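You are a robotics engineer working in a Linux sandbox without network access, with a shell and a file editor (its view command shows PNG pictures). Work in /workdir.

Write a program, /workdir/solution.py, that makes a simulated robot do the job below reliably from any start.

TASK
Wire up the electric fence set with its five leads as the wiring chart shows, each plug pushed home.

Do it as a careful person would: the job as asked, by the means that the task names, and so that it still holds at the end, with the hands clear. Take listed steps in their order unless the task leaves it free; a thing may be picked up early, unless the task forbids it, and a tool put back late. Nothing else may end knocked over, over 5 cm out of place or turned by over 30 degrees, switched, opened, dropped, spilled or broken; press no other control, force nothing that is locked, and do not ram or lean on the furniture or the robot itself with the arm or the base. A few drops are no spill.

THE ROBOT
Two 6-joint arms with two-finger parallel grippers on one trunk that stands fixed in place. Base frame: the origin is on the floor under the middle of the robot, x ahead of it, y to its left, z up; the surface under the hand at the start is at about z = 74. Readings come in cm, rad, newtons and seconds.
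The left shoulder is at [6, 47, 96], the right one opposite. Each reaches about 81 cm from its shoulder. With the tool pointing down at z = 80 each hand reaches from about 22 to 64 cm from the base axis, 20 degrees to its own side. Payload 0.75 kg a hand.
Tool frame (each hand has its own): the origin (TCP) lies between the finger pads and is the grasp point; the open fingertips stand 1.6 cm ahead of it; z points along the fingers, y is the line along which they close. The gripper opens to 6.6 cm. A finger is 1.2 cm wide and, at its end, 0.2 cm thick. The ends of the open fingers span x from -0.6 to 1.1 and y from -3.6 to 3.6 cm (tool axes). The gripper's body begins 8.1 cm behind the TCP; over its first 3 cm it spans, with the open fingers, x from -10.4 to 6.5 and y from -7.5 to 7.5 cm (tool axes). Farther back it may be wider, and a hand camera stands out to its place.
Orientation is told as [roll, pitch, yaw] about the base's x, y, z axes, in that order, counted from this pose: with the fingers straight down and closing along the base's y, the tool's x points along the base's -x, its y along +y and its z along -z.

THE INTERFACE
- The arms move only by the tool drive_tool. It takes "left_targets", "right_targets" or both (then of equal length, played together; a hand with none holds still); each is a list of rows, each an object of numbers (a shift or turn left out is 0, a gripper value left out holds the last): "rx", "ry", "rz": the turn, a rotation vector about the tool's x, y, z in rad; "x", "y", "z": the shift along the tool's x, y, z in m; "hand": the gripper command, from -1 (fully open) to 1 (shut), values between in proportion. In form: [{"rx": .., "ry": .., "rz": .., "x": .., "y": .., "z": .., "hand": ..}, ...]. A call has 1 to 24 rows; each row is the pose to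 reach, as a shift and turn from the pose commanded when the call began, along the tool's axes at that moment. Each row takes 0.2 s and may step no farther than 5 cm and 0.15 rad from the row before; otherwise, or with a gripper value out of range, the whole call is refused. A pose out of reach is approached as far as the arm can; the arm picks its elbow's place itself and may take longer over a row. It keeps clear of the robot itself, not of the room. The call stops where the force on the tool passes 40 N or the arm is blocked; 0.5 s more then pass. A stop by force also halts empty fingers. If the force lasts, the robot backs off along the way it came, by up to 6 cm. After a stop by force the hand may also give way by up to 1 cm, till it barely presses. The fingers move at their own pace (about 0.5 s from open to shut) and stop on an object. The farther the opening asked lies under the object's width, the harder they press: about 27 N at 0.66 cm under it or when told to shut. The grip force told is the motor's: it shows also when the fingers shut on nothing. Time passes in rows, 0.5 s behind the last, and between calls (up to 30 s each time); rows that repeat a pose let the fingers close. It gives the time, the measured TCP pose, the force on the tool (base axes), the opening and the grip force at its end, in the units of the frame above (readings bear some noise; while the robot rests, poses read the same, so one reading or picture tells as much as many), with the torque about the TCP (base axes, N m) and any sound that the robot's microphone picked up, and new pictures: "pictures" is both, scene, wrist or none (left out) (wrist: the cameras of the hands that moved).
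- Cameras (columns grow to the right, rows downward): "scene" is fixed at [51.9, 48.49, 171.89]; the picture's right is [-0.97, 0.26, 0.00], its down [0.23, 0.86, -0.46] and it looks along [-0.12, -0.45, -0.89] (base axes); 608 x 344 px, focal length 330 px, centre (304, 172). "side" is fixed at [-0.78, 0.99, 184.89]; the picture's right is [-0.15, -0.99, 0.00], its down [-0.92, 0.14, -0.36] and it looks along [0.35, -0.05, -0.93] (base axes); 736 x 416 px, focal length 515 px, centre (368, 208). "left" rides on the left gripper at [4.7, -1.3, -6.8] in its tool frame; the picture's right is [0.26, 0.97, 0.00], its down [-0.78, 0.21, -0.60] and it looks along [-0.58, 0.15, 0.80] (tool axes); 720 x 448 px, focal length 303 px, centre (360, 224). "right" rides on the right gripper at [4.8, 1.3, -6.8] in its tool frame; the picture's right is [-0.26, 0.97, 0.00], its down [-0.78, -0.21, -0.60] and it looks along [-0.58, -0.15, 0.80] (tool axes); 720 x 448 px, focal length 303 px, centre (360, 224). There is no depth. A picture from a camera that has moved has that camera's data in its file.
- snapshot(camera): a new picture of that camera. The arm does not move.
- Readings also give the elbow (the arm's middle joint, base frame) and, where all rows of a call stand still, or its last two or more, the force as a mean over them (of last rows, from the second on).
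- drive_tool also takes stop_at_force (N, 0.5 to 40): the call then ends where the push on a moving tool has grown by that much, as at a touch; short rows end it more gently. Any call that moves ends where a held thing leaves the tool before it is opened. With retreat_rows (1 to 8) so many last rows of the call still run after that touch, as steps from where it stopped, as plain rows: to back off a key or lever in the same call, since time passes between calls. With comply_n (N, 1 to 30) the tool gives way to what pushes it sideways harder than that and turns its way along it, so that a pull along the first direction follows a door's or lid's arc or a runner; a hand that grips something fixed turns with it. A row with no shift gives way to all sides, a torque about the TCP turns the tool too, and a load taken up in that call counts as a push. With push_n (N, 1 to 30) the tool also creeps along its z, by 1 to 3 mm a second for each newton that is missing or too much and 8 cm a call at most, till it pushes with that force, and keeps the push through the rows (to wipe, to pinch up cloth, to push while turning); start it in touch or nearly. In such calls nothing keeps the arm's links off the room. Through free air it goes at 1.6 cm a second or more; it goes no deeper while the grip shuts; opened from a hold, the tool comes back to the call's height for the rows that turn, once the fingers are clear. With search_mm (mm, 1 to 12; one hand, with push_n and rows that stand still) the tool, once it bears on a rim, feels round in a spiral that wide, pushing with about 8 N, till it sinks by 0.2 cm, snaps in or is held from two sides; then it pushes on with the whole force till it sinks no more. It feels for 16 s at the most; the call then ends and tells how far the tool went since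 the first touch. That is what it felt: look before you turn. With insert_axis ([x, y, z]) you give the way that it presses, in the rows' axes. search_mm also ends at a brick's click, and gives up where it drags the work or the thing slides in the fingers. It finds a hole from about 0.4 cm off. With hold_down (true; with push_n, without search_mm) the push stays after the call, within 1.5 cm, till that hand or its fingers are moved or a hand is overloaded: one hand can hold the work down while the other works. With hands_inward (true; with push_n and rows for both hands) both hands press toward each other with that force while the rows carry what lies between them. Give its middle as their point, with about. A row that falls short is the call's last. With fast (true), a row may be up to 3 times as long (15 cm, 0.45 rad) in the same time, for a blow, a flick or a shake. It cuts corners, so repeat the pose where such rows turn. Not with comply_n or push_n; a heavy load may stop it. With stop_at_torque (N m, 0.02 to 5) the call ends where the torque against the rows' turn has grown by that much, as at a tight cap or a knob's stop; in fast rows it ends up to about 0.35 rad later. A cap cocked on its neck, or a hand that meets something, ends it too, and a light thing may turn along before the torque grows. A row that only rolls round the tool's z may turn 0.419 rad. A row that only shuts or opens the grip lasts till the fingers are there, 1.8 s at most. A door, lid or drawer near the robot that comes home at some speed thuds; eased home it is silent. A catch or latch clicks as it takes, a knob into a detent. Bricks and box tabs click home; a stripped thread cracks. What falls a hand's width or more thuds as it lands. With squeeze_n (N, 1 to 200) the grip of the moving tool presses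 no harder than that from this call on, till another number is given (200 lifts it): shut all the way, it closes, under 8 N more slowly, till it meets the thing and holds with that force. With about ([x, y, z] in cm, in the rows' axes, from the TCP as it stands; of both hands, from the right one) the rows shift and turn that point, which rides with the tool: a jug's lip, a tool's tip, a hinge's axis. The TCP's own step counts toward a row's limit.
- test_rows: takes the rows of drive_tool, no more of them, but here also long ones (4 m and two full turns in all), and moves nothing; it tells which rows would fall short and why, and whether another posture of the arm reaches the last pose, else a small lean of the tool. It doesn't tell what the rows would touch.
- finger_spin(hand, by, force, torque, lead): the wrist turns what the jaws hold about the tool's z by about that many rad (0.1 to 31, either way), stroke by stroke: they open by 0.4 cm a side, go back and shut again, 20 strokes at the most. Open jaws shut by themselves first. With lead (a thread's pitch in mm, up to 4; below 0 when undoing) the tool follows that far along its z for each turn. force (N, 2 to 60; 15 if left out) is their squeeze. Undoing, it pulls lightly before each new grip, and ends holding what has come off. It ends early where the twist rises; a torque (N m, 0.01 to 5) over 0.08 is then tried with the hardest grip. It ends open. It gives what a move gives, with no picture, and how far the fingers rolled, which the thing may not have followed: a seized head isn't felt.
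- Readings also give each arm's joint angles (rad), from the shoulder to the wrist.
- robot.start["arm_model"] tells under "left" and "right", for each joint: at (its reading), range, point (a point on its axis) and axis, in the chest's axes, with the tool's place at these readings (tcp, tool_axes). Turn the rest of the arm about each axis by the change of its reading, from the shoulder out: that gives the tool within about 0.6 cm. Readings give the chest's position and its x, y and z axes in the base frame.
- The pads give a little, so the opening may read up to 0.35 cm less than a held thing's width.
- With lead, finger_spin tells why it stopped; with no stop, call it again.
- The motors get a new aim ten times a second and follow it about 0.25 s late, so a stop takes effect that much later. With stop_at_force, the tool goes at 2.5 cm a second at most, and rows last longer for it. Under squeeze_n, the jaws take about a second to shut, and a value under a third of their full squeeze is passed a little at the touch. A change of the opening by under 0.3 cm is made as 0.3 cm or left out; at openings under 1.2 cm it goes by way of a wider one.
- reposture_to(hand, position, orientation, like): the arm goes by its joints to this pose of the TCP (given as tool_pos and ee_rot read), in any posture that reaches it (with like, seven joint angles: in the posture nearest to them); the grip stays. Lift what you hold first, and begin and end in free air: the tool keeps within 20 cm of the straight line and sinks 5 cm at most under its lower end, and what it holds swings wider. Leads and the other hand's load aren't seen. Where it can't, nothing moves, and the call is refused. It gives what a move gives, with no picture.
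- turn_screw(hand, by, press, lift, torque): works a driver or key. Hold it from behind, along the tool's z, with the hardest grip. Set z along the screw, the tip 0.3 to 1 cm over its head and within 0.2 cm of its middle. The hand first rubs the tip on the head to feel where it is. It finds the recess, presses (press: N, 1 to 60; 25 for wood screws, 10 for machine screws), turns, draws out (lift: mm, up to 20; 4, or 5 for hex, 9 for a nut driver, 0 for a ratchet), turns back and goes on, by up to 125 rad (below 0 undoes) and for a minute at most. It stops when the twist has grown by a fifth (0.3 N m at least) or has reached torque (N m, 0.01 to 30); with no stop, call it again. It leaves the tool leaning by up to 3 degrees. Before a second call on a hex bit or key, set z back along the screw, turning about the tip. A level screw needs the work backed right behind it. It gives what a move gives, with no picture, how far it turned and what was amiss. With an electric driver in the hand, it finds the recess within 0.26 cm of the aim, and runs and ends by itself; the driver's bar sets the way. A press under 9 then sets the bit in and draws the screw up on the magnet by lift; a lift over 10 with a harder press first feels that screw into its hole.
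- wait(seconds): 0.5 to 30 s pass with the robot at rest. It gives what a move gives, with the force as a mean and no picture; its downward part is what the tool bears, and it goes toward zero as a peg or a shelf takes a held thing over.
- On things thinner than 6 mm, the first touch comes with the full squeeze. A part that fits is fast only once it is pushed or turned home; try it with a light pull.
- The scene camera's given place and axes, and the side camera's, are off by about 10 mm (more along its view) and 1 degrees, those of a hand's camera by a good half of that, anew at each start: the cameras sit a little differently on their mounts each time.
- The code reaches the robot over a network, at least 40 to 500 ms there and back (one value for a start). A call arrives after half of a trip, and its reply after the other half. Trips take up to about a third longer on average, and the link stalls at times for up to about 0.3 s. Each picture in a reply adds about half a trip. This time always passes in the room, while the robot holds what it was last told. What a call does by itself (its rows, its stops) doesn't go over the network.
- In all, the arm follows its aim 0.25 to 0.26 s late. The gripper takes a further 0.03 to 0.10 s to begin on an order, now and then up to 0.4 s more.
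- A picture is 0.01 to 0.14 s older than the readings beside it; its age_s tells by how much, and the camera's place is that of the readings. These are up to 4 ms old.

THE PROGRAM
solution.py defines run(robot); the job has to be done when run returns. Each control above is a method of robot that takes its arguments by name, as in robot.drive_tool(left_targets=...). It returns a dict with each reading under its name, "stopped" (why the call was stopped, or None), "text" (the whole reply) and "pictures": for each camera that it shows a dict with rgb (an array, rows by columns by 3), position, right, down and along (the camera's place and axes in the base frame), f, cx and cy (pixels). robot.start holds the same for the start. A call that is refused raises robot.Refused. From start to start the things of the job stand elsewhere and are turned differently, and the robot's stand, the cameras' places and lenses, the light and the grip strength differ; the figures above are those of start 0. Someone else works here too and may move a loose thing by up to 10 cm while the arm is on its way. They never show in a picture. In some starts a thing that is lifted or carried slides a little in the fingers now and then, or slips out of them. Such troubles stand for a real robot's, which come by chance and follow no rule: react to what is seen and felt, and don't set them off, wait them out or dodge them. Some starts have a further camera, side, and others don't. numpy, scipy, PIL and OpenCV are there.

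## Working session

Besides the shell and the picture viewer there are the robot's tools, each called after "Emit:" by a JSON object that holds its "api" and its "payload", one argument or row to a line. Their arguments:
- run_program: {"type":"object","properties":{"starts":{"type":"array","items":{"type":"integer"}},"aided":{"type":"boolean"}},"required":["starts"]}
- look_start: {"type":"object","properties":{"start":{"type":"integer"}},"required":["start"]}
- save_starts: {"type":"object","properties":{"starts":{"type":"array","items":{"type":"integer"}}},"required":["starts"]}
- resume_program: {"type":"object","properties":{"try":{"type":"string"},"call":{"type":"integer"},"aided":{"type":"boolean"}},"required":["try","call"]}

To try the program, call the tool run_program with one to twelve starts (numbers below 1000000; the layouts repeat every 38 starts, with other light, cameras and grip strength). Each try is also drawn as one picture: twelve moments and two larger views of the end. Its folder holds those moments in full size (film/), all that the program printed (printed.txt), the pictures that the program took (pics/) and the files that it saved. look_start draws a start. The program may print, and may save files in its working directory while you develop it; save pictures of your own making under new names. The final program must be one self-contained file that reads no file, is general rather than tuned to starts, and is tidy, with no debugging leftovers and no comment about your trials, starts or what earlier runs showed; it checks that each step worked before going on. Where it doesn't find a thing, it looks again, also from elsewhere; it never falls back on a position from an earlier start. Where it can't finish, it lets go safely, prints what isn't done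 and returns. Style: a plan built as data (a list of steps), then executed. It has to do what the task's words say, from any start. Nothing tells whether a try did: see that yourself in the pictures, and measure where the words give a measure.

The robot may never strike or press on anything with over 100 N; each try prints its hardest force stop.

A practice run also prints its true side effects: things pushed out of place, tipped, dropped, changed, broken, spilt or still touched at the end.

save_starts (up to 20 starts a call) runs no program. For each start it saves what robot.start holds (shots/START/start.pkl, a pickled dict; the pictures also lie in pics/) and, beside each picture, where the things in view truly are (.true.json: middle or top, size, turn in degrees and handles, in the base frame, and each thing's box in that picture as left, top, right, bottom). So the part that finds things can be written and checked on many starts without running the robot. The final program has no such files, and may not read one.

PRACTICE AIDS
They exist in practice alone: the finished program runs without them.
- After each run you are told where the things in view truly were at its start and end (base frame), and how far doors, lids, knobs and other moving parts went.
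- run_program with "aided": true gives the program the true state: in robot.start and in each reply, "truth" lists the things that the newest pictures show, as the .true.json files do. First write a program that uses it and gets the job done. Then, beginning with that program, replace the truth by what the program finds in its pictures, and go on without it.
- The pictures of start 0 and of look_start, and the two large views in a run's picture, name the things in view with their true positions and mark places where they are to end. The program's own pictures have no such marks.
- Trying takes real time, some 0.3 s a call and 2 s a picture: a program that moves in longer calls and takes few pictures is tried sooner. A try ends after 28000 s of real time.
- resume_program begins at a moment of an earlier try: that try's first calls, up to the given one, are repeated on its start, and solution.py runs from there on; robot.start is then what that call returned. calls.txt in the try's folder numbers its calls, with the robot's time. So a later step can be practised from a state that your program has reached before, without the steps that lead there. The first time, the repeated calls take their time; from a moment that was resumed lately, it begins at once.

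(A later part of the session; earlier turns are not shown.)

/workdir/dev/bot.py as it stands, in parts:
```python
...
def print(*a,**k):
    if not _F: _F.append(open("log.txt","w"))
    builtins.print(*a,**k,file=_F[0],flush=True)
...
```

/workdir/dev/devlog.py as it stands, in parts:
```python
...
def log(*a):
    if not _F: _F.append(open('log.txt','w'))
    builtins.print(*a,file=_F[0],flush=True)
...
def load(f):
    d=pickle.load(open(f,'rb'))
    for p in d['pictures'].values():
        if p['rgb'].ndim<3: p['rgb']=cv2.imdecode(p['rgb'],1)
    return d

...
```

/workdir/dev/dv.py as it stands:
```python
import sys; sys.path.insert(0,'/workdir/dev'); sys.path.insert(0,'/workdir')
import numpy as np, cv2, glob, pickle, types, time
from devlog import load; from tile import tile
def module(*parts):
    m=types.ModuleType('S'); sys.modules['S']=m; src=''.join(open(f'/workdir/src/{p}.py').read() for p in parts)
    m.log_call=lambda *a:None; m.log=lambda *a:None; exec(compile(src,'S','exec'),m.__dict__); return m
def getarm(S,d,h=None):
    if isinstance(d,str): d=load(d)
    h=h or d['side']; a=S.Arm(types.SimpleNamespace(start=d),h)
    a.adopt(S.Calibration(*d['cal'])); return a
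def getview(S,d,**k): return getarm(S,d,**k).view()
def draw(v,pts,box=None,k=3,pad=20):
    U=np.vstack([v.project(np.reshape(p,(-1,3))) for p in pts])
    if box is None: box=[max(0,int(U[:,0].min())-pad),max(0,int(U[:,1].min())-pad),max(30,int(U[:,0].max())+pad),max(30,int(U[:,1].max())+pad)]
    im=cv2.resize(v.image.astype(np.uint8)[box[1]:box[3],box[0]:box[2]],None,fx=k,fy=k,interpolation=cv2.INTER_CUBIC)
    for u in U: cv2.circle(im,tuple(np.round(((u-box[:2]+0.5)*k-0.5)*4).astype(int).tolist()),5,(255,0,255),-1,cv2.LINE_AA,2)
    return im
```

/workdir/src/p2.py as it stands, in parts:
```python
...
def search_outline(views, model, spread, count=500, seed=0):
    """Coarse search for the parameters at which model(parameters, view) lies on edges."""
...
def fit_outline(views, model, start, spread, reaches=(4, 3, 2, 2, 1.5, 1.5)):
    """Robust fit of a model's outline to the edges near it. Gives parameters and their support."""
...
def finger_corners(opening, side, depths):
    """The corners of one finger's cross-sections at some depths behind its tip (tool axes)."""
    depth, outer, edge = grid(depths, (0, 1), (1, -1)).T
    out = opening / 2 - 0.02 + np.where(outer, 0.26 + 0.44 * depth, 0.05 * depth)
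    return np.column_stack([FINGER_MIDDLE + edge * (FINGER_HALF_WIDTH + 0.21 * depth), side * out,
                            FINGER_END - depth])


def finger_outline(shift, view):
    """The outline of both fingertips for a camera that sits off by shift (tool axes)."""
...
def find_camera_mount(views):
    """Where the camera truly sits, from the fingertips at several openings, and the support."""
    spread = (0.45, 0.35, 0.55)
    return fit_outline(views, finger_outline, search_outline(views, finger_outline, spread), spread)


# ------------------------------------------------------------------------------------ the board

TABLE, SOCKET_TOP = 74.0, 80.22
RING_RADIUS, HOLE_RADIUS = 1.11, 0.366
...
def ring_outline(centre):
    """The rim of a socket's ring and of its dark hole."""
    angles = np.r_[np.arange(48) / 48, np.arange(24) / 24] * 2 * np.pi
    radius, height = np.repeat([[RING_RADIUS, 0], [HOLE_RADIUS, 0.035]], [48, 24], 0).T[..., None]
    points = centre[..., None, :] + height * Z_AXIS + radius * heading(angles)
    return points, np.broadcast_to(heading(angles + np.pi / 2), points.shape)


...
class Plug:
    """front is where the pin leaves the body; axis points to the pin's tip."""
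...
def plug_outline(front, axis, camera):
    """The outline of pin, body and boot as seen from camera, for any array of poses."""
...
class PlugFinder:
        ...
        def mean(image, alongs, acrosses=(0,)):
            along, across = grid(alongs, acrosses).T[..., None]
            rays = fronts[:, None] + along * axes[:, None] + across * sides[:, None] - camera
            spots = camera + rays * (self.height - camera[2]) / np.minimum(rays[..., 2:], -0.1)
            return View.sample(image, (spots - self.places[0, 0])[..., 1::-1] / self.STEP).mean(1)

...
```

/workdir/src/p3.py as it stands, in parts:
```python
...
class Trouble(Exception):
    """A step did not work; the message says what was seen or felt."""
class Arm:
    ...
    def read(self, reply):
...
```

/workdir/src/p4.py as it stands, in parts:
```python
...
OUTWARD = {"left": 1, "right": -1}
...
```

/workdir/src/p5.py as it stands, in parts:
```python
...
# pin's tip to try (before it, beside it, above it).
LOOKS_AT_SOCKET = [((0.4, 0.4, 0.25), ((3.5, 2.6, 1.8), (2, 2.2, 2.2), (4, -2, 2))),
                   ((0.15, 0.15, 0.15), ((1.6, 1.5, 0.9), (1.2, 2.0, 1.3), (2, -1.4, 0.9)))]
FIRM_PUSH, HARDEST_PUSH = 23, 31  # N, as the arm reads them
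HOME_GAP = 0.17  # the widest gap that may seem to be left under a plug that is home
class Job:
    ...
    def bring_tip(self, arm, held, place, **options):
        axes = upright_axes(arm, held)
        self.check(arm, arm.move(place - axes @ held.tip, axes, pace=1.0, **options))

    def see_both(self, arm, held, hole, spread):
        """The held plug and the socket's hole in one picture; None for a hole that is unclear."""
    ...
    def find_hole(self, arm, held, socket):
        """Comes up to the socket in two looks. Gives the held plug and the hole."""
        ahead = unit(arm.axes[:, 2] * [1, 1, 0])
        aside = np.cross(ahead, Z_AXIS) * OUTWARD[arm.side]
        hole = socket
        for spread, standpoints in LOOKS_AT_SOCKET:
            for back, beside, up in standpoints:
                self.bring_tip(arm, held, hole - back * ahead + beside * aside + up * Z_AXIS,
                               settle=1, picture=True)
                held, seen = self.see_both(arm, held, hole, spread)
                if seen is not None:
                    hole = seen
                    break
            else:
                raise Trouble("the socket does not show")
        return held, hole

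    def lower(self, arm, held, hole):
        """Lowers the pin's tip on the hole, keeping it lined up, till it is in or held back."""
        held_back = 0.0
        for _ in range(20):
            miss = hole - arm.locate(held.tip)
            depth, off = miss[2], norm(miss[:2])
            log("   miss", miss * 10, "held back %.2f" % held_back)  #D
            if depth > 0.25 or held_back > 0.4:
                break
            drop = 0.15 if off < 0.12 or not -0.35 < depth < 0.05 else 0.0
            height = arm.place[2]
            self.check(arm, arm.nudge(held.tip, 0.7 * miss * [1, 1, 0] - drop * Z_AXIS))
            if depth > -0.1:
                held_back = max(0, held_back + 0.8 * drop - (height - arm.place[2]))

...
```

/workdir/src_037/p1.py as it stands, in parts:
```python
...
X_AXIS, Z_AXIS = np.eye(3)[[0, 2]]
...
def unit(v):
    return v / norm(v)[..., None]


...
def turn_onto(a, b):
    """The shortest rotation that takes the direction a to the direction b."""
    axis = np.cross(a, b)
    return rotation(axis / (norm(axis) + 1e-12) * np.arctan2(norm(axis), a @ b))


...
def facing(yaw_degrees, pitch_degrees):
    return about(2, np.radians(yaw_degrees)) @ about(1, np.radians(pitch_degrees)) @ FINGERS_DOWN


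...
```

```bash
cd /workdir/dev && cat > v1.py <<'EOF'
from dv import *
import itertools
S=module('p1','p2','p3','p4')
cals=[]
for r in sorted(glob.glob('/workdir/runs/037_*')+glob.glob('/workdir/runs/048_*')):
    fs=sorted(glob.glob(r+'/d/*.pkl'))
    got={}
    for f in fs[::-1][:200:3]:
        d=load(f)
        if d['side'] not in got and abs(d['cal'][0]).max()>0: got[d['side']]=(d['cal'],d['pictures'][d['side']]['f'])
        if len(got)==2: break
    cals+=[(s,c[0],c[1]) for s,c in got.items()]
print(len(cals))
def vis(side,cal,f,angle,back,depth,sp):
    ax=np.array([np.sin(angle),0,np.cos(angle)])
    front=np.array([0.25,0,depth])+back*ax
    held=S.Plug(front,ax)
    axes=S.facing(0,-55); axes=S.turn_onto(axes@ax,-S.Z_AXIS)@axes
    ahead=S.unit(axes[:,2]*[1,1,0]); aside=np.cross(ahead,S.Z_AXIS)*S.OUTWARD[side]
    tip=-sp[0]*ahead+sp[1]*aside+sp[2]*S.Z_AXIS
    place=tip-axes@held.tip
    cam=place+axes@cal[1]; cax=axes@cal[2]
    def proj(p):
        l=(p-cam)@cax; return l[...,:2]/l[...,2:]*f+[360,224]
    pts,_=S.ring_outline(np.zeros(3)); U=proj(pts)
    ok=(U[:,1]>2)&(U[:,1]<446)&(U[:,0]>2)&(U[:,0]<718)
    m=np.ones((448,720),np.uint8)
    for s in(-1,1):
        c=S.finger_corners(1.25,s,(0,5.5)); cv2.fillConvexPoly(m,cv2.convexHull(proj(place+c@axes.T).astype(np.int32)),0)
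    P=proj(S.plug_outline(place+axes@front,axes@ax,cam)[0]).astype(np.int32)
    pin=np.r_[0:16,37:53,94:104]; body=np.r_[16:32,53:69,74:94]
    for k in(pin,body): cv2.fillConvexPoly(m,cv2.convexHull(P[k]),0)
    Ui=np.clip(U.astype(int),0,[719,447])
    ok&=m[Ui[:,1],Ui[:,0]]>0
    return ok[:48].mean()*.5+ok[48:].mean()*.5, np.ptp(U[:48,0]), np.ptp(U[:48,1])
for sp in [(3.5,2.6,1.8),(5,2.6,1.2),(4,2,0.8),(4.2,2.4,1.1),(2,2.2,2.2),(5,-2,1.2),(4,-2,2),(1.6,1.5,.9),(2.6,1.6,.7),(2.2,1.6,.7),(1.2,2,1.3),(2,-1.4,.9),(2.6,-1.4,.7),(0,0,.6)]:
    out=[]
    for ang,back,dep in((43,1.4,1.15),(50,1.4,1.15),(55,1.4,1.15),(62,1.4,1.15),(62,1.0,.9),(67,1.4,1.15)):
        v=np.array([vis(s,c,f,np.radians(ang),back,dep,sp) for s,c,f in cals])
        out.append('%.2f/%.2f'%(v[:,0].min(),v[:,0].mean()))
    print(sp,' '.join(out),'size',v[:,1:].mean(0).round())
EOF
python v1.py
```

```text
23
(3.5, 2.6, 1.8) 1.00/1.00 1.00/1.00 1.00/1.00 0.82/0.99 0.99/1.00 0.17/0.93 size [60. 29.]
(5, 2.6, 1.2) 0.91/0.99 0.93/1.00 0.94/1.00 0.94/1.00 0.93/1.00 0.94/1.00 size [52. 21.]
(4, 2, 0.8) 0.84/0.91 0.84/0.92 0.85/0.92 0.86/0.92 0.85/0.92 0.85/0.92 size [56. 23.]
(4.2, 2.4, 1.1) 0.93/0.99 0.94/1.00 0.94/1.00 0.95/1.00 0.93/1.00 0.95/1.00 size [55. 23.]
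(2, 2.2, 2.2) 1.00/1.00 0.70/0.98 0.18/0.92 0.00/0.70 0.05/0.85 0.00/0.47 size [71. 41.]
(5, -2, 1.2) 1.00/1.00 1.00/1.00 1.00/1.00 0.82/0.99 0.99/1.00 0.12/0.92 size [54. 27.]
(4, -2, 2) 1.00/1.00 0.86/0.99 0.42/0.95 0.00/0.70 0.03/0.85 0.00/0.36 size [60. 36.]
(1.6, 1.5, 0.9) 0.86/0.90 0.89/0.91 0.78/0.92 0.36/0.92 0.78/0.97 0.07/0.89 size [71. 35.]
(2.6, 1.6, 0.7) 0.84/0.87 0.84/0.88 0.84/0.88 0.84/0.88 0.84/0.89 0.73/0.88 size [63. 28.]
(2.2, 1.6, 0.7) 0.85/0.89 0.86/0.89 0.86/0.90 0.80/0.90 0.88/0.91 0.50/0.90 size [66. 30.]
(1.2, 2, 1.3) 1.00/1.00 0.82/0.99 0.46/0.96 0.07/0.86 0.30/0.95 0.00/0.74 size [75. 39.]
(2, -1.4, 0.9) 0.97/1.00 0.80/0.99 0.33/0.94 0.00/0.80 0.14/0.91 0.00/0.62 size [70. 40.]
(2.6, -1.4, 0.7) 1.00/1.00 1.00/1.00 0.82/0.99 0.18/0.93 0.64/0.98 0.00/0.83 size [65. 34.]
(0, 0, 0.6) 0.44/0.90 0.11/0.83 0.00/0.76 0.00/0.64 0.00/0.82 0.00/0.55 size [85. 50.]
```

```bash
cd /workdir && grep -n -B22 "does not show" runs/048_start44/log.txt | cut -c1-170 | head -70
```

```text
237-   held [ 1.34 -0.07  1.86] back 1.24 depth 1.26 angle 61.3 skew -1.1 tip [ 3.96 -0.13  3.29] 0.66
238-     ring candidate [50.56 -4.06 80.17] support 0.13 dark 0.04
239-   ring [50.56 -4.06 80.17] moved [-0.14 -0.09 -0.05] 0.01
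240-  [40] t=85 l n=1 p=[46.27 -0.7  86.88] e=[-0.01  0.08 -0.04] F=[ 0  2 -1] w=1.26 q=[ 1.08  0.76  1.42 -1.47  0.73  1.9 ]   
241-  [41] t=87 l n=4 p=[46.31 -0.73 90.36] e=[-0.08  0.15 -1.44] F=[ 0  1 -5] w=1.26 q=[ 1.08  0.69  1.41 -1.38  0.75  1.79]   
242-spot [31.7  -3.73 74.69] [-0.17 -0.98  0.  ] cost 3.3
243-  [42] t=92 l n=21 p=[32.68  0.91 78.98] e=[ 0.33 -0.64  1.74] F=[1 0 1] w=1.26 q=[0.86 0.67 1.7  1.1  0.59 1.35]   
244-  [43] t=93 l n=2 p=[32.64  0.99 78.89] e=[ 0.15 -0.44  1.09] F=[ 1 -1  1] w=1.31 q=[0.86 0.67 1.7  1.09 0.59 1.36]   
245-  [44] t=95 l n=6 p=[31.97 -1.38 76.43] e=[-0.03  0.12  0.77] F=[-3  5  3] w=1.31 q=[0.91 0.76 1.62 1.12 0.55 1.38]   
246-  [45] t=96 l n=2 p=[32.08 -1.56 75.69] e=[ 0.09 -0.07  0.84] F=[-3  4  3] w=1.31 q=[0.91 0.78 1.61 1.12 0.54 1.38]   
247-  [46] t=97 l n=1 p=[32.12 -1.6  75.69] e=[-0.15 -0.22  0.96] F=[-2  2  3] w=1.31 q=[0.91 0.78 1.61 1.13 0.54 1.37]   
248-  [47] t=98 l n=1 p=[32.13 -1.66 75.67] e=[ 0.23 -0.73  1.4 ] F=[ 2 -4  5] w=1.33 q=[0.91 0.78 1.61 1.14 0.54 1.35]   
249-  [48] t=98 l n=1 p=[32.12 -1.64 75.65] e=[ 0.2  -0.69  1.4 ] F=[ 0 -3  7] w=1.31 q=[0.91 0.78 1.61 1.16 0.54 1.34]   
250-  [49] t=100 l n=1 p=[32.12 -1.63 75.6 ] e=[ 0.2  -0.69  1.37] F=[ 0 -2  7] w=1.33 q=[0.91 0.78 1.61 1.15 0.54 1.34]   
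251-  [50] t=100 l n=1 p=[32.12 -1.6  75.51] e=[ 0.21 -0.66  1.34] F=[ 2 -3  7] w=1.33 q=[0.91 0.78 1.62 1.16 0.53 1.32]   
252-  [51] t=101 l n=1 p=[32.1  -1.58 75.44] e=[ 0.19 -0.67  1.35] F=[ 1 -4  7] w=1.33 q=[0.91 0.79 1.62 1.17 0.54 1.31]   
253-  [52] t=102 l n=1 p=[32.1  -1.56 75.41] e=[ 0.21 -0.65  1.38] F=[ 0 -2 11] w=1.31 q=[0.91 0.79 1.62 1.17 0.53 1.31]   
254-   sunk, miss [ 0.33 -0.02 -0.23] up 0.38 Fz 10.8
255-  [53] t=103 l n=1 p=[32.11 -1.57 75.39] e=[ 0.   -0.01 -0.01] F=[ 3 -4  6] w=1.31 q=[0.91 0.79 1.62 1.18 0.53 1.3 ]   
256-  [54] t=104 l n=3 p=[32.21 -1.5  75.33] e=[ 0.11  0.07 -0.08] F=[ 2 -3  6] w=2.83 q=[0.91 0.79 1.62 1.19 0.53 1.3 ]   
257-  [55] t=106 l n=4 p=[32.31  1.22 78.04] e=[-0.24  0.71 -2.31] F=[ 4 -4 -5] w=2.83 q=[0.87 0.67 1.72 1.11 0.55 1.35]   
258-  [56] t=107 l n=2 p=[32.45  0.37 79.72] e=[-0.2   0.45 -1.11] F=[ 0  0 -4] w=2.83 q=[0.88 0.65 1.69 1.04 0.58 1.44]   
259:Could not plug in the yellow lead's first end: the socket does not show.
--
334-     ring candidate [51.02 17.32 80.22] support 0.00 dark 0.07
335-   ring [51.02 17.32 80.22] moved [0. 0. 0.] 0.00
336-  [78] t=154 l n=6 p=[45.83 19.41 87.47] e=[-0.26 -0.13 -0.67] F=[ 4 -4 -4] w=1.24 q=[ 0.9   0.42  2.09 -1.83  0.81  2.44] PIC  
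337-     wide 0.65 unmoved 0.62 [-0.09  0.02  0.16]
338-   held [ 1.55 -0.07  1.87] back 1.45 depth 1.22 angle 63.7 skew -0.8 tip [ 4.23 -0.11  3.19] 0.62
339-     ring candidate [51.02 17.32 80.22] support 0.00 dark 0.09
340-   ring [51.02 17.32 80.22] moved [0. 0. 0.] 0.00
341-  [79] t=155 l n=1 p=[45.89 19.47 87.5 ] e=[0.06 0.06 0.03] F=[-1  2 -1] w=1.24 q=[ 0.9   0.42  2.09 -1.83  0.81  2.44]   
342-  [80] t=157 l n=4 p=[45.85 19.49 90.88] e=[-0.14  0.4  -1.16] F=[ 0  0 -4] w=1.24 q=[ 0.9   0.33  2.09 -1.75  0.79  2.33]   
343-spot [42.52 22.49 74.69] [-0.17 -0.98  0.  ] cost 2.9
344-  [81] t=162 l n=21 p=[43.27 27.07 78.56] e=[ 0.53 -0.34  0.97] F=[ 2 -1  1] w=1.24 q=[0.19 0.59 1.88 0.92 0.92 0.91]   
345-  [82] t=163 l n=2 p=[43.   27.06 78.43] e=[ 0.35 -0.18  0.69] F=[2 0 2] w=1.3 q=[0.19 0.59 1.89 0.93 0.92 0.9 ]   
346-  [83] t=164 l n=5 p=[42.97 24.7  76.39] e=[0.07 0.03 0.6 ] F=[-5  2  2] w=1.3 q=[0.25 0.65 1.88 1.   0.85 0.87]   
347-  [84] t=166 l n=2 p=[42.85 24.74 75.56] e=[0.01 0.   0.62] F=[-3  1  3] w=1.3 q=[0.25 0.67 1.87 1.   0.84 0.85]   
348-  [85] t=167 l n=1 p=[42.96 24.64 75.46] e=[ 0.09 -0.05  0.73] F=[-6  1  4] w=1.3 q=[0.25 0.67 1.87 1.   0.84 0.85]   
349-  [86] t=168 l n=1 p=[42.98 24.59 75.37] e=[-0.01 -0.26  0.77] F=[-6  2  7] w=1.31 q=[0.25 0.68 1.86 1.   0.84 0.86]   
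350-  [87] t=168 l n=1 p=[43.   24.58 75.33] e=[ 0.59 -0.39  1.07] F=[-2 -1  9] w=1.31 q=[0.25 0.68 1.86 1.01 0.84 0.84]   
351-  [88] t=169 l n=1 p=[43.03 24.61 75.33] e=[ 0.6  -0.35  1.1 ] F=[-4  0 12] w=1.31 q=[0.25 0.68 1.86 1.01 0.84 0.84]   
352-   sunk, miss [ 0.3  -0.13 -0.15] up 0.31 Fz 11.5
353-  [89] t=170 l n=1 p=[43.03 24.61 75.32] e=[ 0.01 -0.   -0.01] F=[-1  0  6] w=1.31 q=[0.25 0.68 1.87 1.01 0.84 0.84]   
354-  [90] t=172 l n=3 p=[43.1  24.63 75.27] e=[ 0.08  0.01 -0.06] F=[0 0 3] w=2.81 q=[0.25 0.68 1.87 1.02 0.84 0.83]   
355-  [91] t=173 l n=4 p=[43.21 26.66 78.95] e=[-0.16  0.03 -1.24] F=[ 5 -1 -4] w=2.81 q=[0.2  0.57 1.89 0.92 0.9  0.92]   
356:Could not plug in the yellow lead's first end: the socket does not show.
```

```bash
cd /workdir && sed -n '205,240p;318,340p' runs/048_start44/log.txt | cut -c1-170; cat dev/show.py; grep "^mount" runs/048_start44/log.txt; grep "fit:" runs/048_start44/log.txt
```

```text
     candidate [40.7  -8.98 74.75] [-0.09 -1.   -0.  ] dip -0.00 colour 1.49 support 0.74
     candidate [40.7  -8.98 74.75] [-0.09 -1.   -0.  ] dip -0.00 colour 1.49 support 0.74
   refind [40.71 -8.98 74.69] [-0.09 -1.   -0.  ] moved [0.01 0.05 0.  ] 1.10 1
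  [22] t=60 l n=3 p=[40.51 -7.82 75.99] e=[-0.01  0.02  0.73] F=[-6  8  2] w=2.84 q=[0.94 1.01 1.03 0.38 0.63 2.12]   
  [23] t=60 l n=1 p=[40.65 -7.89 75.67] e=[ 0.03 -0.22  0.83] F=[-6  7  3] w=2.84 q=[0.94 1.02 1.02 0.38 0.63 2.12]   
  [24] t=61 l n=1 p=[40.69 -7.97 75.66] e=[ 0.33 -0.06  1.02] F=[-6  8  3] w=2.84 q=[0.94 1.03 1.02 0.38 0.64 2.12]   
  [25] t=62 l n=1 p=[40.65 -8.   75.66] e=[ 0.27 -0.05  1.02] F=[-3  6  3] w=2.84 q=[0.94 1.03 1.02 0.38 0.63 2.12]   
  [26] t=63 l n=1 p=[40.64 -8.02 75.66] e=[ 0.28 -0.06  1.02] F=[-4  6  4] w=2.84 q=[0.94 1.03 1.01 0.38 0.63 2.12]   
  [27] t=64 l n=1 p=[40.62 -8.03 75.66] e=[ 0.26 -0.05  1.02] F=[-3  6  3] w=2.84 q=[0.94 1.03 1.02 0.38 0.63 2.12]   
  [28] t=65 l n=1 p=[40.65 -8.13 75.66] e=[ 0.3  -0.16  1.02] F=[-7 10  5] w=2.84 q=[0.94 1.03 1.01 0.38 0.63 2.13]   
  [29] t=66 l n=1 p=[40.66 -8.13 75.66] e=[ 0.46 -0.4   1.47] F=[0 4 9] w=2.86 q=[0.94 1.03 1.01 0.38 0.63 2.13]   
  [30] t=67 l n=1 p=[40.67 -8.14 75.65] e=[ 0.44 -0.44  1.49] F=[ 0  3 10] w=2.86 q=[0.94 1.03 1.01 0.38 0.63 2.12]   
   sunk, miss [ 0.08 -0.05 -0.01] up 0.05 Fz 10.0
  [31] t=68 l n=1 p=[40.67 -8.16 75.69] e=[ 0.   -0.02  0.04] F=[-4  6  2] w=2.84 q=[0.94 1.03 1.01 0.38 0.63 2.13]   
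  [32] t=70 l n=4 p=[40.68 -8.2  75.75] e=[ 0.01 -0.06  0.1 ] F=[-5  6  1] w=1.26 q=[0.94 1.03 1.01 0.38 0.64 2.13]   
  [33] t=71 l n=4 p=[40.43 -7.96 77.87] e=[-0.26  0.23 -2.24] F=[ 5 -6 -4] w=1.26 q=[0.95 0.98 1.02 0.34 0.69 2.17]   
  [34] t=72 l n=2 p=[40.45 -8.13 79.5 ] e=[-0.68  0.31 -1.21] F=[ 0 -1 -4] w=1.26 q=[0.95 0.96 1.   0.34 0.72 2.18]   
  [35] t=73 l n=1 p=[40.42 -8.18 79.64] e=[-0.47  0.2  -1.31] F=[ 0  1 -4] w=1.26 q=[0.95 0.96 1.   0.34 0.72 2.18] PIC  
   held [ 1.36 -0.07  1.83] back 1.27 depth 1.22 angle 61.5 skew -0.9 tip [ 3.99 -0.12  3.25] 0.70
  [36] t=78 l n=20 p=[44.33 -3.9  87.8 ] e=[ 0.18 -0.18 -0.89] F=[ 5 -8 -3] w=1.26 q=[ 1.14  0.79  1.31 -1.38  0.78  1.85]   
  [37] t=80 l n=4 p=[45.8  -5.48 87.65] e=[-0.15 -0.26  1.49] F=[-4  8  1] w=1.26 q=[ 1.13  0.87  1.18 -1.34  0.79  1.77] PIC  
     wide 0.66 unmoved 0.66 [-0.01 -0.    0.01]
   held [ 1.34 -0.07  1.85] back 1.24 depth 1.26 angle 61.6 skew -1.1 tip [ 3.97 -0.13  3.27] 0.66
     ring candidate [50.53 -4.01 80.24] support 0.23 dark 0.12
   ring [50.53 -4.01 80.24] moved [-0.17 -0.04  0.02] 0.05
  [38] t=81 l n=3 p=[47.37 -5.37 87.44] e=[-0.03 -0.04  0.92] F=[-5  9  1] w=1.26 q=[ 1.11  0.89  1.13 -1.31  0.77  1.71] PIC  
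     wide 0.65 unmoved 0.65 [-0.01 -0.    0.01]
   held [ 1.34 -0.07  1.85] back 1.24 depth 1.26 angle 61.6 skew -1.2 tip [ 3.97 -0.13  3.27] 0.65
     ring candidate [50.7  -3.97 80.22] support 0.00 dark 0.05
   ring [50.7  -3.97 80.22] moved [0. 0. 0.] 0.00
  [39] t=84 l n=6 p=[46.27 -0.78 86.93] e=[-0.15 -0.04 -1.19] F=[ 4 -8 -4] w=1.26 q=[ 1.08  0.76  1.42 -1.46  0.73  1.9 ] PIC  
     wide 0.66 unmoved 0.66 [-0.01  0.    0.02]
   held [ 1.34 -0.07  1.86] back 1.24 depth 1.26 angle 61.3 skew -1.1 tip [ 3.96 -0.13  3.29] 0.66
     ring candidate [50.56 -4.06 80.17] support 0.13 dark 0.04
   ring [50.56 -4.06 80.17] moved [-0.14 -0.09 -0.05] 0.01
  [40] t=85 l n=1 p=[46.27 -0.7  86.88] e=[-0.01  0.08 -0.04] F=[ 0  2 -1] w=1.26 q=[ 1.08  0.76  1.42 -1.47  0.73  1.9 ]   
   sunk, miss [ 0.04  0.07 -0.14] up 0.14 Fz 11.0
  [70] t=137 l n=1 p=[43.88 25.77 75.6 ] e=[-0.01 -0.01 -0.01] F=[-4  4  7] w=2.84 q=[ 0.75  0.64  1.85 -0.82  0.77 -0.86]   
  [71] t=138 l n=4 p=[43.86 25.78 75.59] e=[-0.03 -0.   -0.02] F=[-4  4  4] w=1.22 q=[ 0.75  0.64  1.84 -0.81  0.78 -0.86]   
  [72] t=140 l n=4 p=[43.56 25.87 78.52] e=[-0.22  0.04 -1.17] F=[ 5 -3 -4] w=1.22 q=[ 0.75  0.56  1.85 -0.74  0.83 -0.95]   
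  [73] t=141 l n=1 p=[43.54 25.89 78.53] e=[ 0.08  0.01 -0.59] F=[ 4 -3 -4] w=1.22 q=[ 0.75  0.56  1.85 -0.74  0.83 -0.95] PIC  
   held [ 1.52 -0.06  1.87] back 1.44 depth 1.19 angle 61.8 skew -0.7 tip [ 4.16 -0.1   3.28] 0.68
  [74] t=147 l n=24 p=[44.68 18.18 87.56] e=[ 0.33  0.25 -0.5 ] F=[ 4 -5 -3] w=1.24 q=[ 0.95  0.43  2.03 -1.63  0.83  2.08]   
  [75] t=148 l n=2 p=[44.72 17.54 87.99] e=[ 0.29  0.28 -0.55] F=[ 2 -4 -4] w=1.24 q=[ 0.95  0.42  2.05 -1.72  0.83  2.36]   
  [76] t=150 l n=5 p=[46.53 14.49 87.53] e=[-0.01 -0.    1.06] F=[-4  4  1] w=1.24 q=[ 0.96  0.51  1.91 -1.66  0.81  2.28] PIC  
     wide 0.63 unmoved 0.65 [ 0.03 -0.   -0.05]
   held [ 1.55 -0.06  1.85] back 1.46 depth 1.18 angle 62.6 skew -0.6 tip [ 4.2  -0.09  3.23] 0.65
     ring candidate [50.77 17.2  80.24] support 0.41 dark 0.84
   ring [50.77 17.2  80.24] moved [-0.26 -0.12  0.02] 0.41
  [77] t=151 l n=3 p=[48.35 15.06 87.51] e=[ 0.1  -0.05  0.59] F=[-3  4  2] w=1.24 q=[ 0.92  0.53  1.88 -1.69  0.79  2.27] PIC  
     wide 0.61 unmoved 0.65 [ 0.2  -0.03 -0.38]
   held [ 1.55 -0.06  1.86] back 1.46 depth 1.20 angle 63.3 skew -0.7 tip [ 4.22 -0.1   3.2 ] 0.65
     ring candidate [51.02 17.32 80.22] support 0.00 dark 0.07
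   ring [51.02 17.32 80.22] moved [0. 0. 0.] 0.00
  [78] t=154 l n=6 p=[45.83 19.41 87.47] e=[-0.26 -0.13 -0.67] F=[ 4 -4 -4] w=1.24 q=[ 0.9   0.42  2.09 -1.83  0.81  2.44] PIC  
     wide 0.65 unmoved 0.62 [-0.09  0.02  0.16]
   held [ 1.55 -0.07  1.87] back 1.45 depth 1.22 angle 63.7 skew -0.8 tip [ 4.23 -0.11  3.19] 0.62
     ring candidate [51.02 17.32 80.22] support 0.00 dark 0.09
   ring [51.02 17.32 80.22] moved [0. 0. 0.] 0.00
from dv import *
# show.py RUN N...  (whole pictures)
run=sys.argv[1]; ims=[]
for n in sys.argv[2:]:
    d=load(f'../runs/{run}/d/{int(n):04d}.pkl'); ims.append(d['pictures'][d['side']]['rgb'])
tile(ims,2,labels=sys.argv[2:],scale=1 if len(ims)<=4 else 0.85)
mount right [ 0.2  -0.28 -0.02] 0.81
mount left [-1.21  0.82  1.07] 0.63
   fit: median miss 0.21 px, max 0.8 [ 0.05 -0.02 -0.05  1.2  -0.37 -2.69 -0.13 -0.02 -0.07]
   fit: median miss 0.29 px, max 2.1 [-0.21 -0.18  0.12  0.97 -0.54 -2.75 -0.23  0.37 -0.08  1.54  0.54 -0.16 -4.56 -2.28  0.93 -0.11  0.16 -0.03]
   fit: median miss 0.42 px, max 2.2 [-0.66 -0.2   0.16  1.   -0.62 -2.57 -0.21  0.44 -0.08  2.28  0.7  -0.72 -5.31 -2.75  1.37 -0.68  0.23 -0.05]
```

```bash
cd /workdir/dev && python show.py 048_start44 37 38 39 76 && grep -h "^mount" ../runs/0*/log.txt | sort -u | awk '{print}' | tr -d '[]' | awk '{a=-0.58*$3+($2=="left"?0.15:-0.15)*$4+0.8*$5; print $2,$3,$4,$5,$6,a}' | sort -k6 -n | awk 'NR<=6||NR>=NRR' NRR=1000; grep -h "^mount" ../runs/0*/log.txt | sort -u | tr -d '[]' | awk '{a=-0.58*$3+($2=="left"?0.15:-0.15)*$4+0.8*$5; print $2,$3,$4,$5,$6,a}' | sort -k6 -n | tail -8;  grep -h "^mount" ../runs/0*/log.txt | sort -u | wc -l
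```

```text
left 0.8 -0.63 -0.97 0.78 -1.3345
left 0.56 -0.26 -0.97 0.77 -1.1398
left 0.46 -0.47 -0.93 0.82 -1.0813
left 0.46 -0.47 -0.93 0.83 -1.0813
left 0.49 -0.49 -0.9 0.84 -1.0777
left 0.46 -0.48 -0.91 0.83 -1.0668
right -0.5 0.29 0.73 0.84 0.8305
right -0.6 -0.39 0.85 0.76 1.0865
left -0.48 -0.26 1.24 0.61 1.2314
right -0.77 -0.34 1.25 0.74 1.4976
right -0.75 -0.35 1.3 0.78 1.5275
right -0.73 -0.38 1.32 0.77 1.5364
right -0.74 -0.38 1.32 0.77 1.5422
left -1.21 0.82 1.07 0.63 1.6808
81
```

View /workdir/dev/t.png

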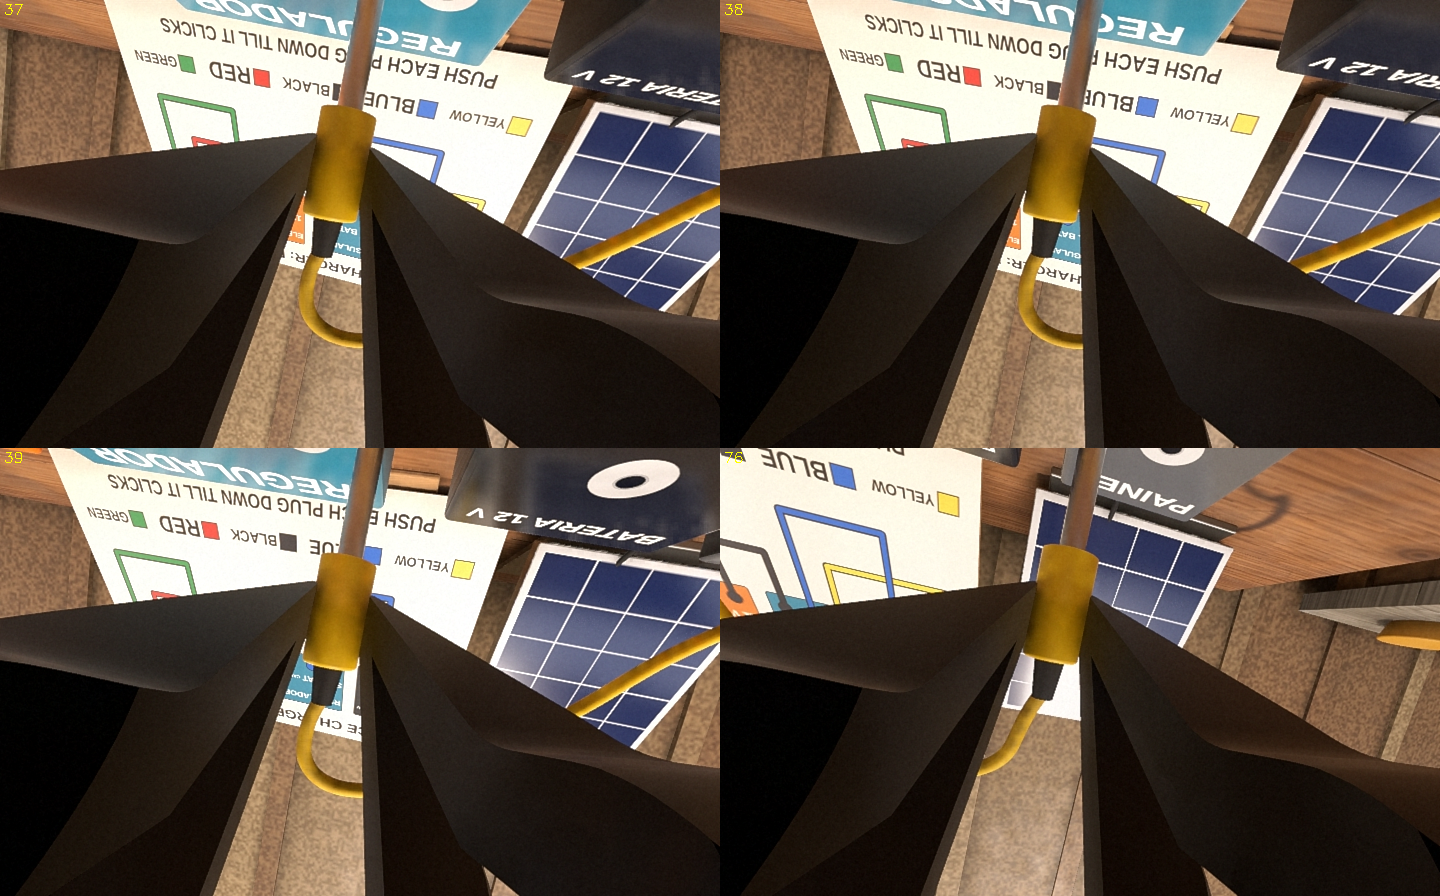

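```bash
cd /workdir/dev && grep -n -B3 "^mount" ../runs/048_start44/log.txt | cut -c1-150; cat > v2.py <<'EOF'
from dv import *
import re
S=module('p1','p2','p3','p4')
for r in sorted(glob.glob('/workdir/runs/037_*')+glob.glob('/workdir/runs/048_*')):
    L=open(r+'/log.txt').read().splitlines()
    for i,l in enumerate(L):
        if l.startswith('mount'):
            ns=[int(re.match(r'\s*\[(\d+)\]',x).group(1)) for x in L[i-2:i]]
            views=[getview(S,f'{r}/d/{n:04d}.pkl') for n in ns]
            out=[]
            s,sup=S.find_camera_mount(views); out.append('%s %.2f'%(s.round(2),sup))
            A=views[0].arm.calibration.camera_axes
            model=lambda v,view:S.finger_outline(v@A.T,view)
            for seed in (0,1):
                sp=(0.42,0.42,0.8)
                s2,sup=S.fit_outline(views,model,S.search_outline(views,model,sp,seed=seed),sp); out.append('%s %.2f'%((s2@A.T-s).round(2),sup))
            print(r[-8:],l[6],*out,s2.round(2))
EOF
python v2.py
```

```text
1-  [1] t=2 r n=5 p=[ 26.34 -30.66 103.48] e=[0.12 0.21 0.17] F=[ 0 -1  2] w=6.61 q=[ 0.66 -0.27  1.94  0.02  1.55  0.39] PIC  
2-  [2] t=4 r n=4 p=[ 26.29 -30.62 103.3 ] e=[ 0.02 -0.08  0.53] F=[1 1 2] w=1.33 q=[ 0.66 -0.27  1.95  0.02  1.54  0.39] PIC  
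3:mount right [ 0.2  -0.28 -0.02] 0.81
--
10-  [8] t=14 r n=6 p=[ 33.89 -49.54 103.56] e=[-0.35  0.51 -0.16] F=[-4  1 -2] w=1.33 q=[-0.1  -0.26  1.93  0.01  1.47 -0.1 ]   
11-  [9] t=17 l n=11 p=[ 26.42  17.   103.6 ] e=[0.14 0.29 0.01] F=[-3  5 -3] w=6.61 q=[0.96 0.06 1.58 0.03 1.57 0.69] PIC  
12-  [10] t=20 l n=4 p=[ 26.39  16.96 103.61] e=[-0.03  0.25  0.45] F=[-3  5 -2] w=1.35 q=[0.96 0.06 1.58 0.03 1.57 0.69] PIC  
13:mount left [-1.21  0.82  1.07] 0.63
7_start0 r [-0.5   0.29  0.73] 0.84 [ 0.  0. -0.] 0.84 [-0.  0. -0.] 0.84 [ 0.41 -0.1   0.83]
7_start0 l [-0.09 -0.08  0.06] 0.83 [-0. -0. -0.] 0.83 [ 0. -0. -0.] 0.83 [-0.1   0.02  0.09]
_start12 r [-0.03  0.26 -0.26] 0.76 [ 0.  0. -0.] 0.76 [-0. -0.  0.] 0.76 [ 0.26  0.13 -0.23]
_start12 l [ 0.4   0.   -0.72] 0.74 [-0. -0. -0.] 0.74 [-0.  0.  0.] 0.74 [ 0.1   0.12 -0.81]
_start15 r [-0.4  -0.02 -0.08] 0.88 [ 0.  0. -0.] 0.88 [-0.  0. -0.] 0.88 [0.09 0.36 0.17]
_start15 l [-1.18  0.19 -0.15] 0.85 [ 0. -0.  0.] 0.85 [ 0. -0.  0.] 0.85 [-0.11  1.04  0.59]
_start20 r [0.23 0.01 0.22] 0.83 [-0.  0.  0.] 0.83 [-0. -0.  0.] 0.83 [-0.05 -0.31  0.05]
_start20 l [ 0.74  0.09 -0.67] 0.77 [ 0. -0.  0.] 0.76 [ 0. -0. -0.] 0.76 [ 0.28 -0.16 -0.96]
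_start23 r [-0.6  -0.39  0.85] 0.76 [-0. -0.  0.] 0.77 [0. 0. 0.] 0.76 [-0.22  0.04  1.08]
_start23 l [ 0.8  -0.63 -0.97] 0.78 [ 0. -0. -0.] 0.78 [ 0.  0. -0.] 0.78 [-0.4  -0.17 -1.34]
7_start3 r [-0.63  0.33  0.61] 0.84 [ 0.  0. -0.] 0.84 [ 0. -0.  0.] 0.84 [0.48 0.06 0.8 ]
7_start3 l [ 0.56 -0.26 -0.97] 0.77 [ 0. -0. -0.] 0.77 [-0. -0. -0.] 0.77 [-0.11  0.09 -1.14]
_start30 r [-0.51 -0.49  0.48] 0.77 [ 0.  0. -0.] 0.77 [ 0. -0.  0.] 0.77 [-0.34  0.21  0.76]
_start30 l [-0.48 -0.26  1.24] 0.61 [-0.  0.  0.] 0.61 [-0. -0. -0.] 0.61 [-0.37 -0.42  1.23]
7_start4 r [ 0.11 -0.08 -0.42] 0.80 [-0.  0.  0.] 0.81 [-0.  0.  0.] 0.81 [-0.11  0.18 -0.39]
7_start4 l [-0.15 -0.21  0.13] 0.86 [ 0.  0. -0.] 0.85 [ 0.  0. -0.] 0.85 [-0.24 -0.    0.15]
7_start6 r [-0.34  0.33  0.45] 0.85 [-0. -0.  0.] 0.85 [-0. -0.  0.] 0.84 [ 0.41 -0.07  0.51]
7_start6 l [0.2  0.31 0.04] 0.76 [-0. -0.  0.] 0.76 [-0.  0.  0.] 0.76 [ 0.35 -0.12 -0.03]
7_start9 r [-0.74 -0.38  1.32] 0.77 [-0. -0.  0.] 0.77 [-0. -0.  0.] 0.77 [-0.17 -0.14  1.55]
7_start9 l [ 0.46 -0.47 -0.93] 0.83 [ 0.  0. -0.] 0.83 [ 0. -0. -0.] 0.83 [-0.33  0.1  -1.09]
_start42 r [ 0.51  0.68 -0.2 ] 0.82 [-0. -0.  0.] 0.82 [-0. -0.  0.] 0.82 [ 0.52 -0.42 -0.56]
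_start42 l [-0.04  0.63  0.76] 0.73 [ 0.  0. -0.] 0.73 [-0.  0.  0.] 0.73 [ 0.6  -0.29  0.73]
_start44 r [ 0.2  -0.28 -0.02] 0.81 [-0.  0.  0.] 0.81 [-0.  0.  0.] 0.81 [-0.32 -0.09 -0.09]
_start44 l [-1.21  0.82  1.07] 0.63 [-0.01  0.01  0.01] 0.62 [-0.  0.  0.] 0.63 [0.48 0.47 1.68]
```

```bash
cd /workdir/dev && python - <<'EOF'
s=open('v1.py').read()
i=s.index('for sp in')
s=s[:i]+'''
side,c,f=[x for x in cals if x[0]=='left'][-1]; print(c[1],f)
A=c[2]
for name,extra in (('44',[0,0,0]),('worse',[0,0.3,0.7])):
  c2=(c[0],c[1]+A@np.array(extra),A)
  for sp in [(3.5,2.6,1.8),(3.5,2.6,2.3),(5,2.6,1.2),(5,2.6,1.6),(7,3,1.0),(5,-2,1.2),(2.4,1.6,.7),(2.4,1.6,1.0),(3.8,2,.7),(2.6,-1.4,.7)]:
    print(name,sp,' '.join('%.2f'%vis(side,c2,f,np.radians(ang),back,dep,sp)[0] for ang,back,dep in((43,1.4,1.15),(50,1.4,1.15),(55,1.4,1.15),(62,1.4,1.15),(62,1.0,.9),(67,1.4,1.15))))
'''
exec(s)
EOF
```

```text
23
[ 3.58 -0.49 -5.7 ] 302.6
44 (3.5, 2.6, 1.8) 1.00 1.00 1.00 0.82 0.99 0.17
44 (3.5, 2.6, 2.3) 1.00 1.00 0.91 0.26 0.72 0.00
44 (5, 2.6, 1.2) 1.00 1.00 1.00 1.00 1.00 1.00
44 (5, 2.6, 1.6) 1.00 1.00 1.00 1.00 1.00 0.95
44 (7, 3, 1.0) 0.97 1.00 1.00 1.00 1.00 1.00
44 (5, -2, 1.2) 1.00 1.00 1.00 0.82 0.99 0.12
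44 (2.4, 1.6, 0.7) 0.93 0.93 0.93 0.81 0.94 0.59
44 (2.4, 1.6, 1.0) 0.93 0.93 0.93 0.77 0.88 0.18
44 (3.8, 2, 0.7) 1.00 1.00 1.00 1.00 1.00 1.00
44 (2.6, -1.4, 0.7) 1.00 1.00 0.82 0.18 0.64 0.00
worse (3.5, 2.6, 1.8) 1.00 1.00 0.82 0.11 0.41 0.00
worse (3.5, 2.6, 2.3) 1.00 0.86 0.44 0.00 0.07 0.00
worse (5, 2.6, 1.2) 1.00 1.00 1.00 1.00 1.00 0.81
worse (5, 2.6, 1.6) 1.00 1.00 1.00 0.89 1.00 0.25
worse (7, 3, 1.0) 1.00 1.00 1.00 1.00 1.00 1.00
worse (5, -2, 1.2) 1.00 1.00 0.85 0.11 0.41 0.00
worse (2.4, 1.6, 0.7) 0.94 0.93 0.79 0.18 0.66 0.00
worse (2.4, 1.6, 1.0) 0.93 0.80 0.59 0.09 0.34 0.00
worse (3.8, 2, 0.7) 1.00 1.00 1.00 0.91 1.00 0.54
worse (2.6, -1.4, 0.7) 0.88 0.55 0.15 0.00 0.00 0.00
```

```bash
cd /workdir && python - <<'EOF'
import re
p='src/p5.py'; s=open(p).read()
old=s[s.index("LOOKS_AT_SOCKET = "):s.index("FIRM_PUSH,")]
new='''LOOKS_AT_SOCKET = [((0.4, 0.4, 0.25), ((5, 2.6, 1.2), (7, 3, 1), (5, -2.2, 1.2), (3.5, 2.6, 1.8))),
                   ((0.15, 0.15, 0.15), ((2.4, 1.6, 0.7), (3.8, 2, 0.7), (2.6, -1.4, 0.7)))]
'''
s=s.replace(old,new)
old=s[s.index("                self.bring_tip(arm, held, hole - back * ahead"):s.index("    def lower(self")]
new='''                self.bring_tip(arm, held, hole - back * ahead + beside * aside + up * Z_AXIS,
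                               within=0.45)
                held, seen = self.see_both(arm, held, hole, spread)
                if seen is not None:
                    hole = seen
                    break
        if hole is socket:
            raise Trouble("the socket does not show")
        return held, hole

'''
s=s.replace(old,new)
open(p,'w').write(s)
p='src/p2.py'; s=open(p).read()
old=s[s.index("    spread = (0.45, 0.35, 0.55)\n"):s.index("\n\n# ------------------------------------------------------------------------------------ the board")]
new='''    axes, spread = views[0].arm.calibration.camera_axes, (0.42, 0.42, 0.8)

    def model(shift, view):
        return finger_outline(shift @ axes.T, view)

    shift, support = fit_outline(views, model, search_outline(views, model, spread), spread)
    return axes @ shift, support
'''
s=s.replace(old,new)
open(p,'w').write(s)
EOF
grep -n -A12 "^def find_camera_mount" src/p2.py; python dev/build.py dev p1 p2 p3 p4 p5
```

```text
170:def find_camera_mount(views):
171-    """Where the camera truly sits, from the fingertips at several openings, and the support."""
172-    axes, spread = views[0].arm.calibration.camera_axes, (0.42, 0.42, 0.8)
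173-
174-    def model(shift, view):
175-        return finger_outline(shift @ axes.T, view)
176-
177-    shift, support = fit_outline(views, model, search_outline(views, model, spread), spread)
178-    return axes @ shift, support
179-
180-
181-# ------------------------------------------------------------------------------------ the board
182-
```

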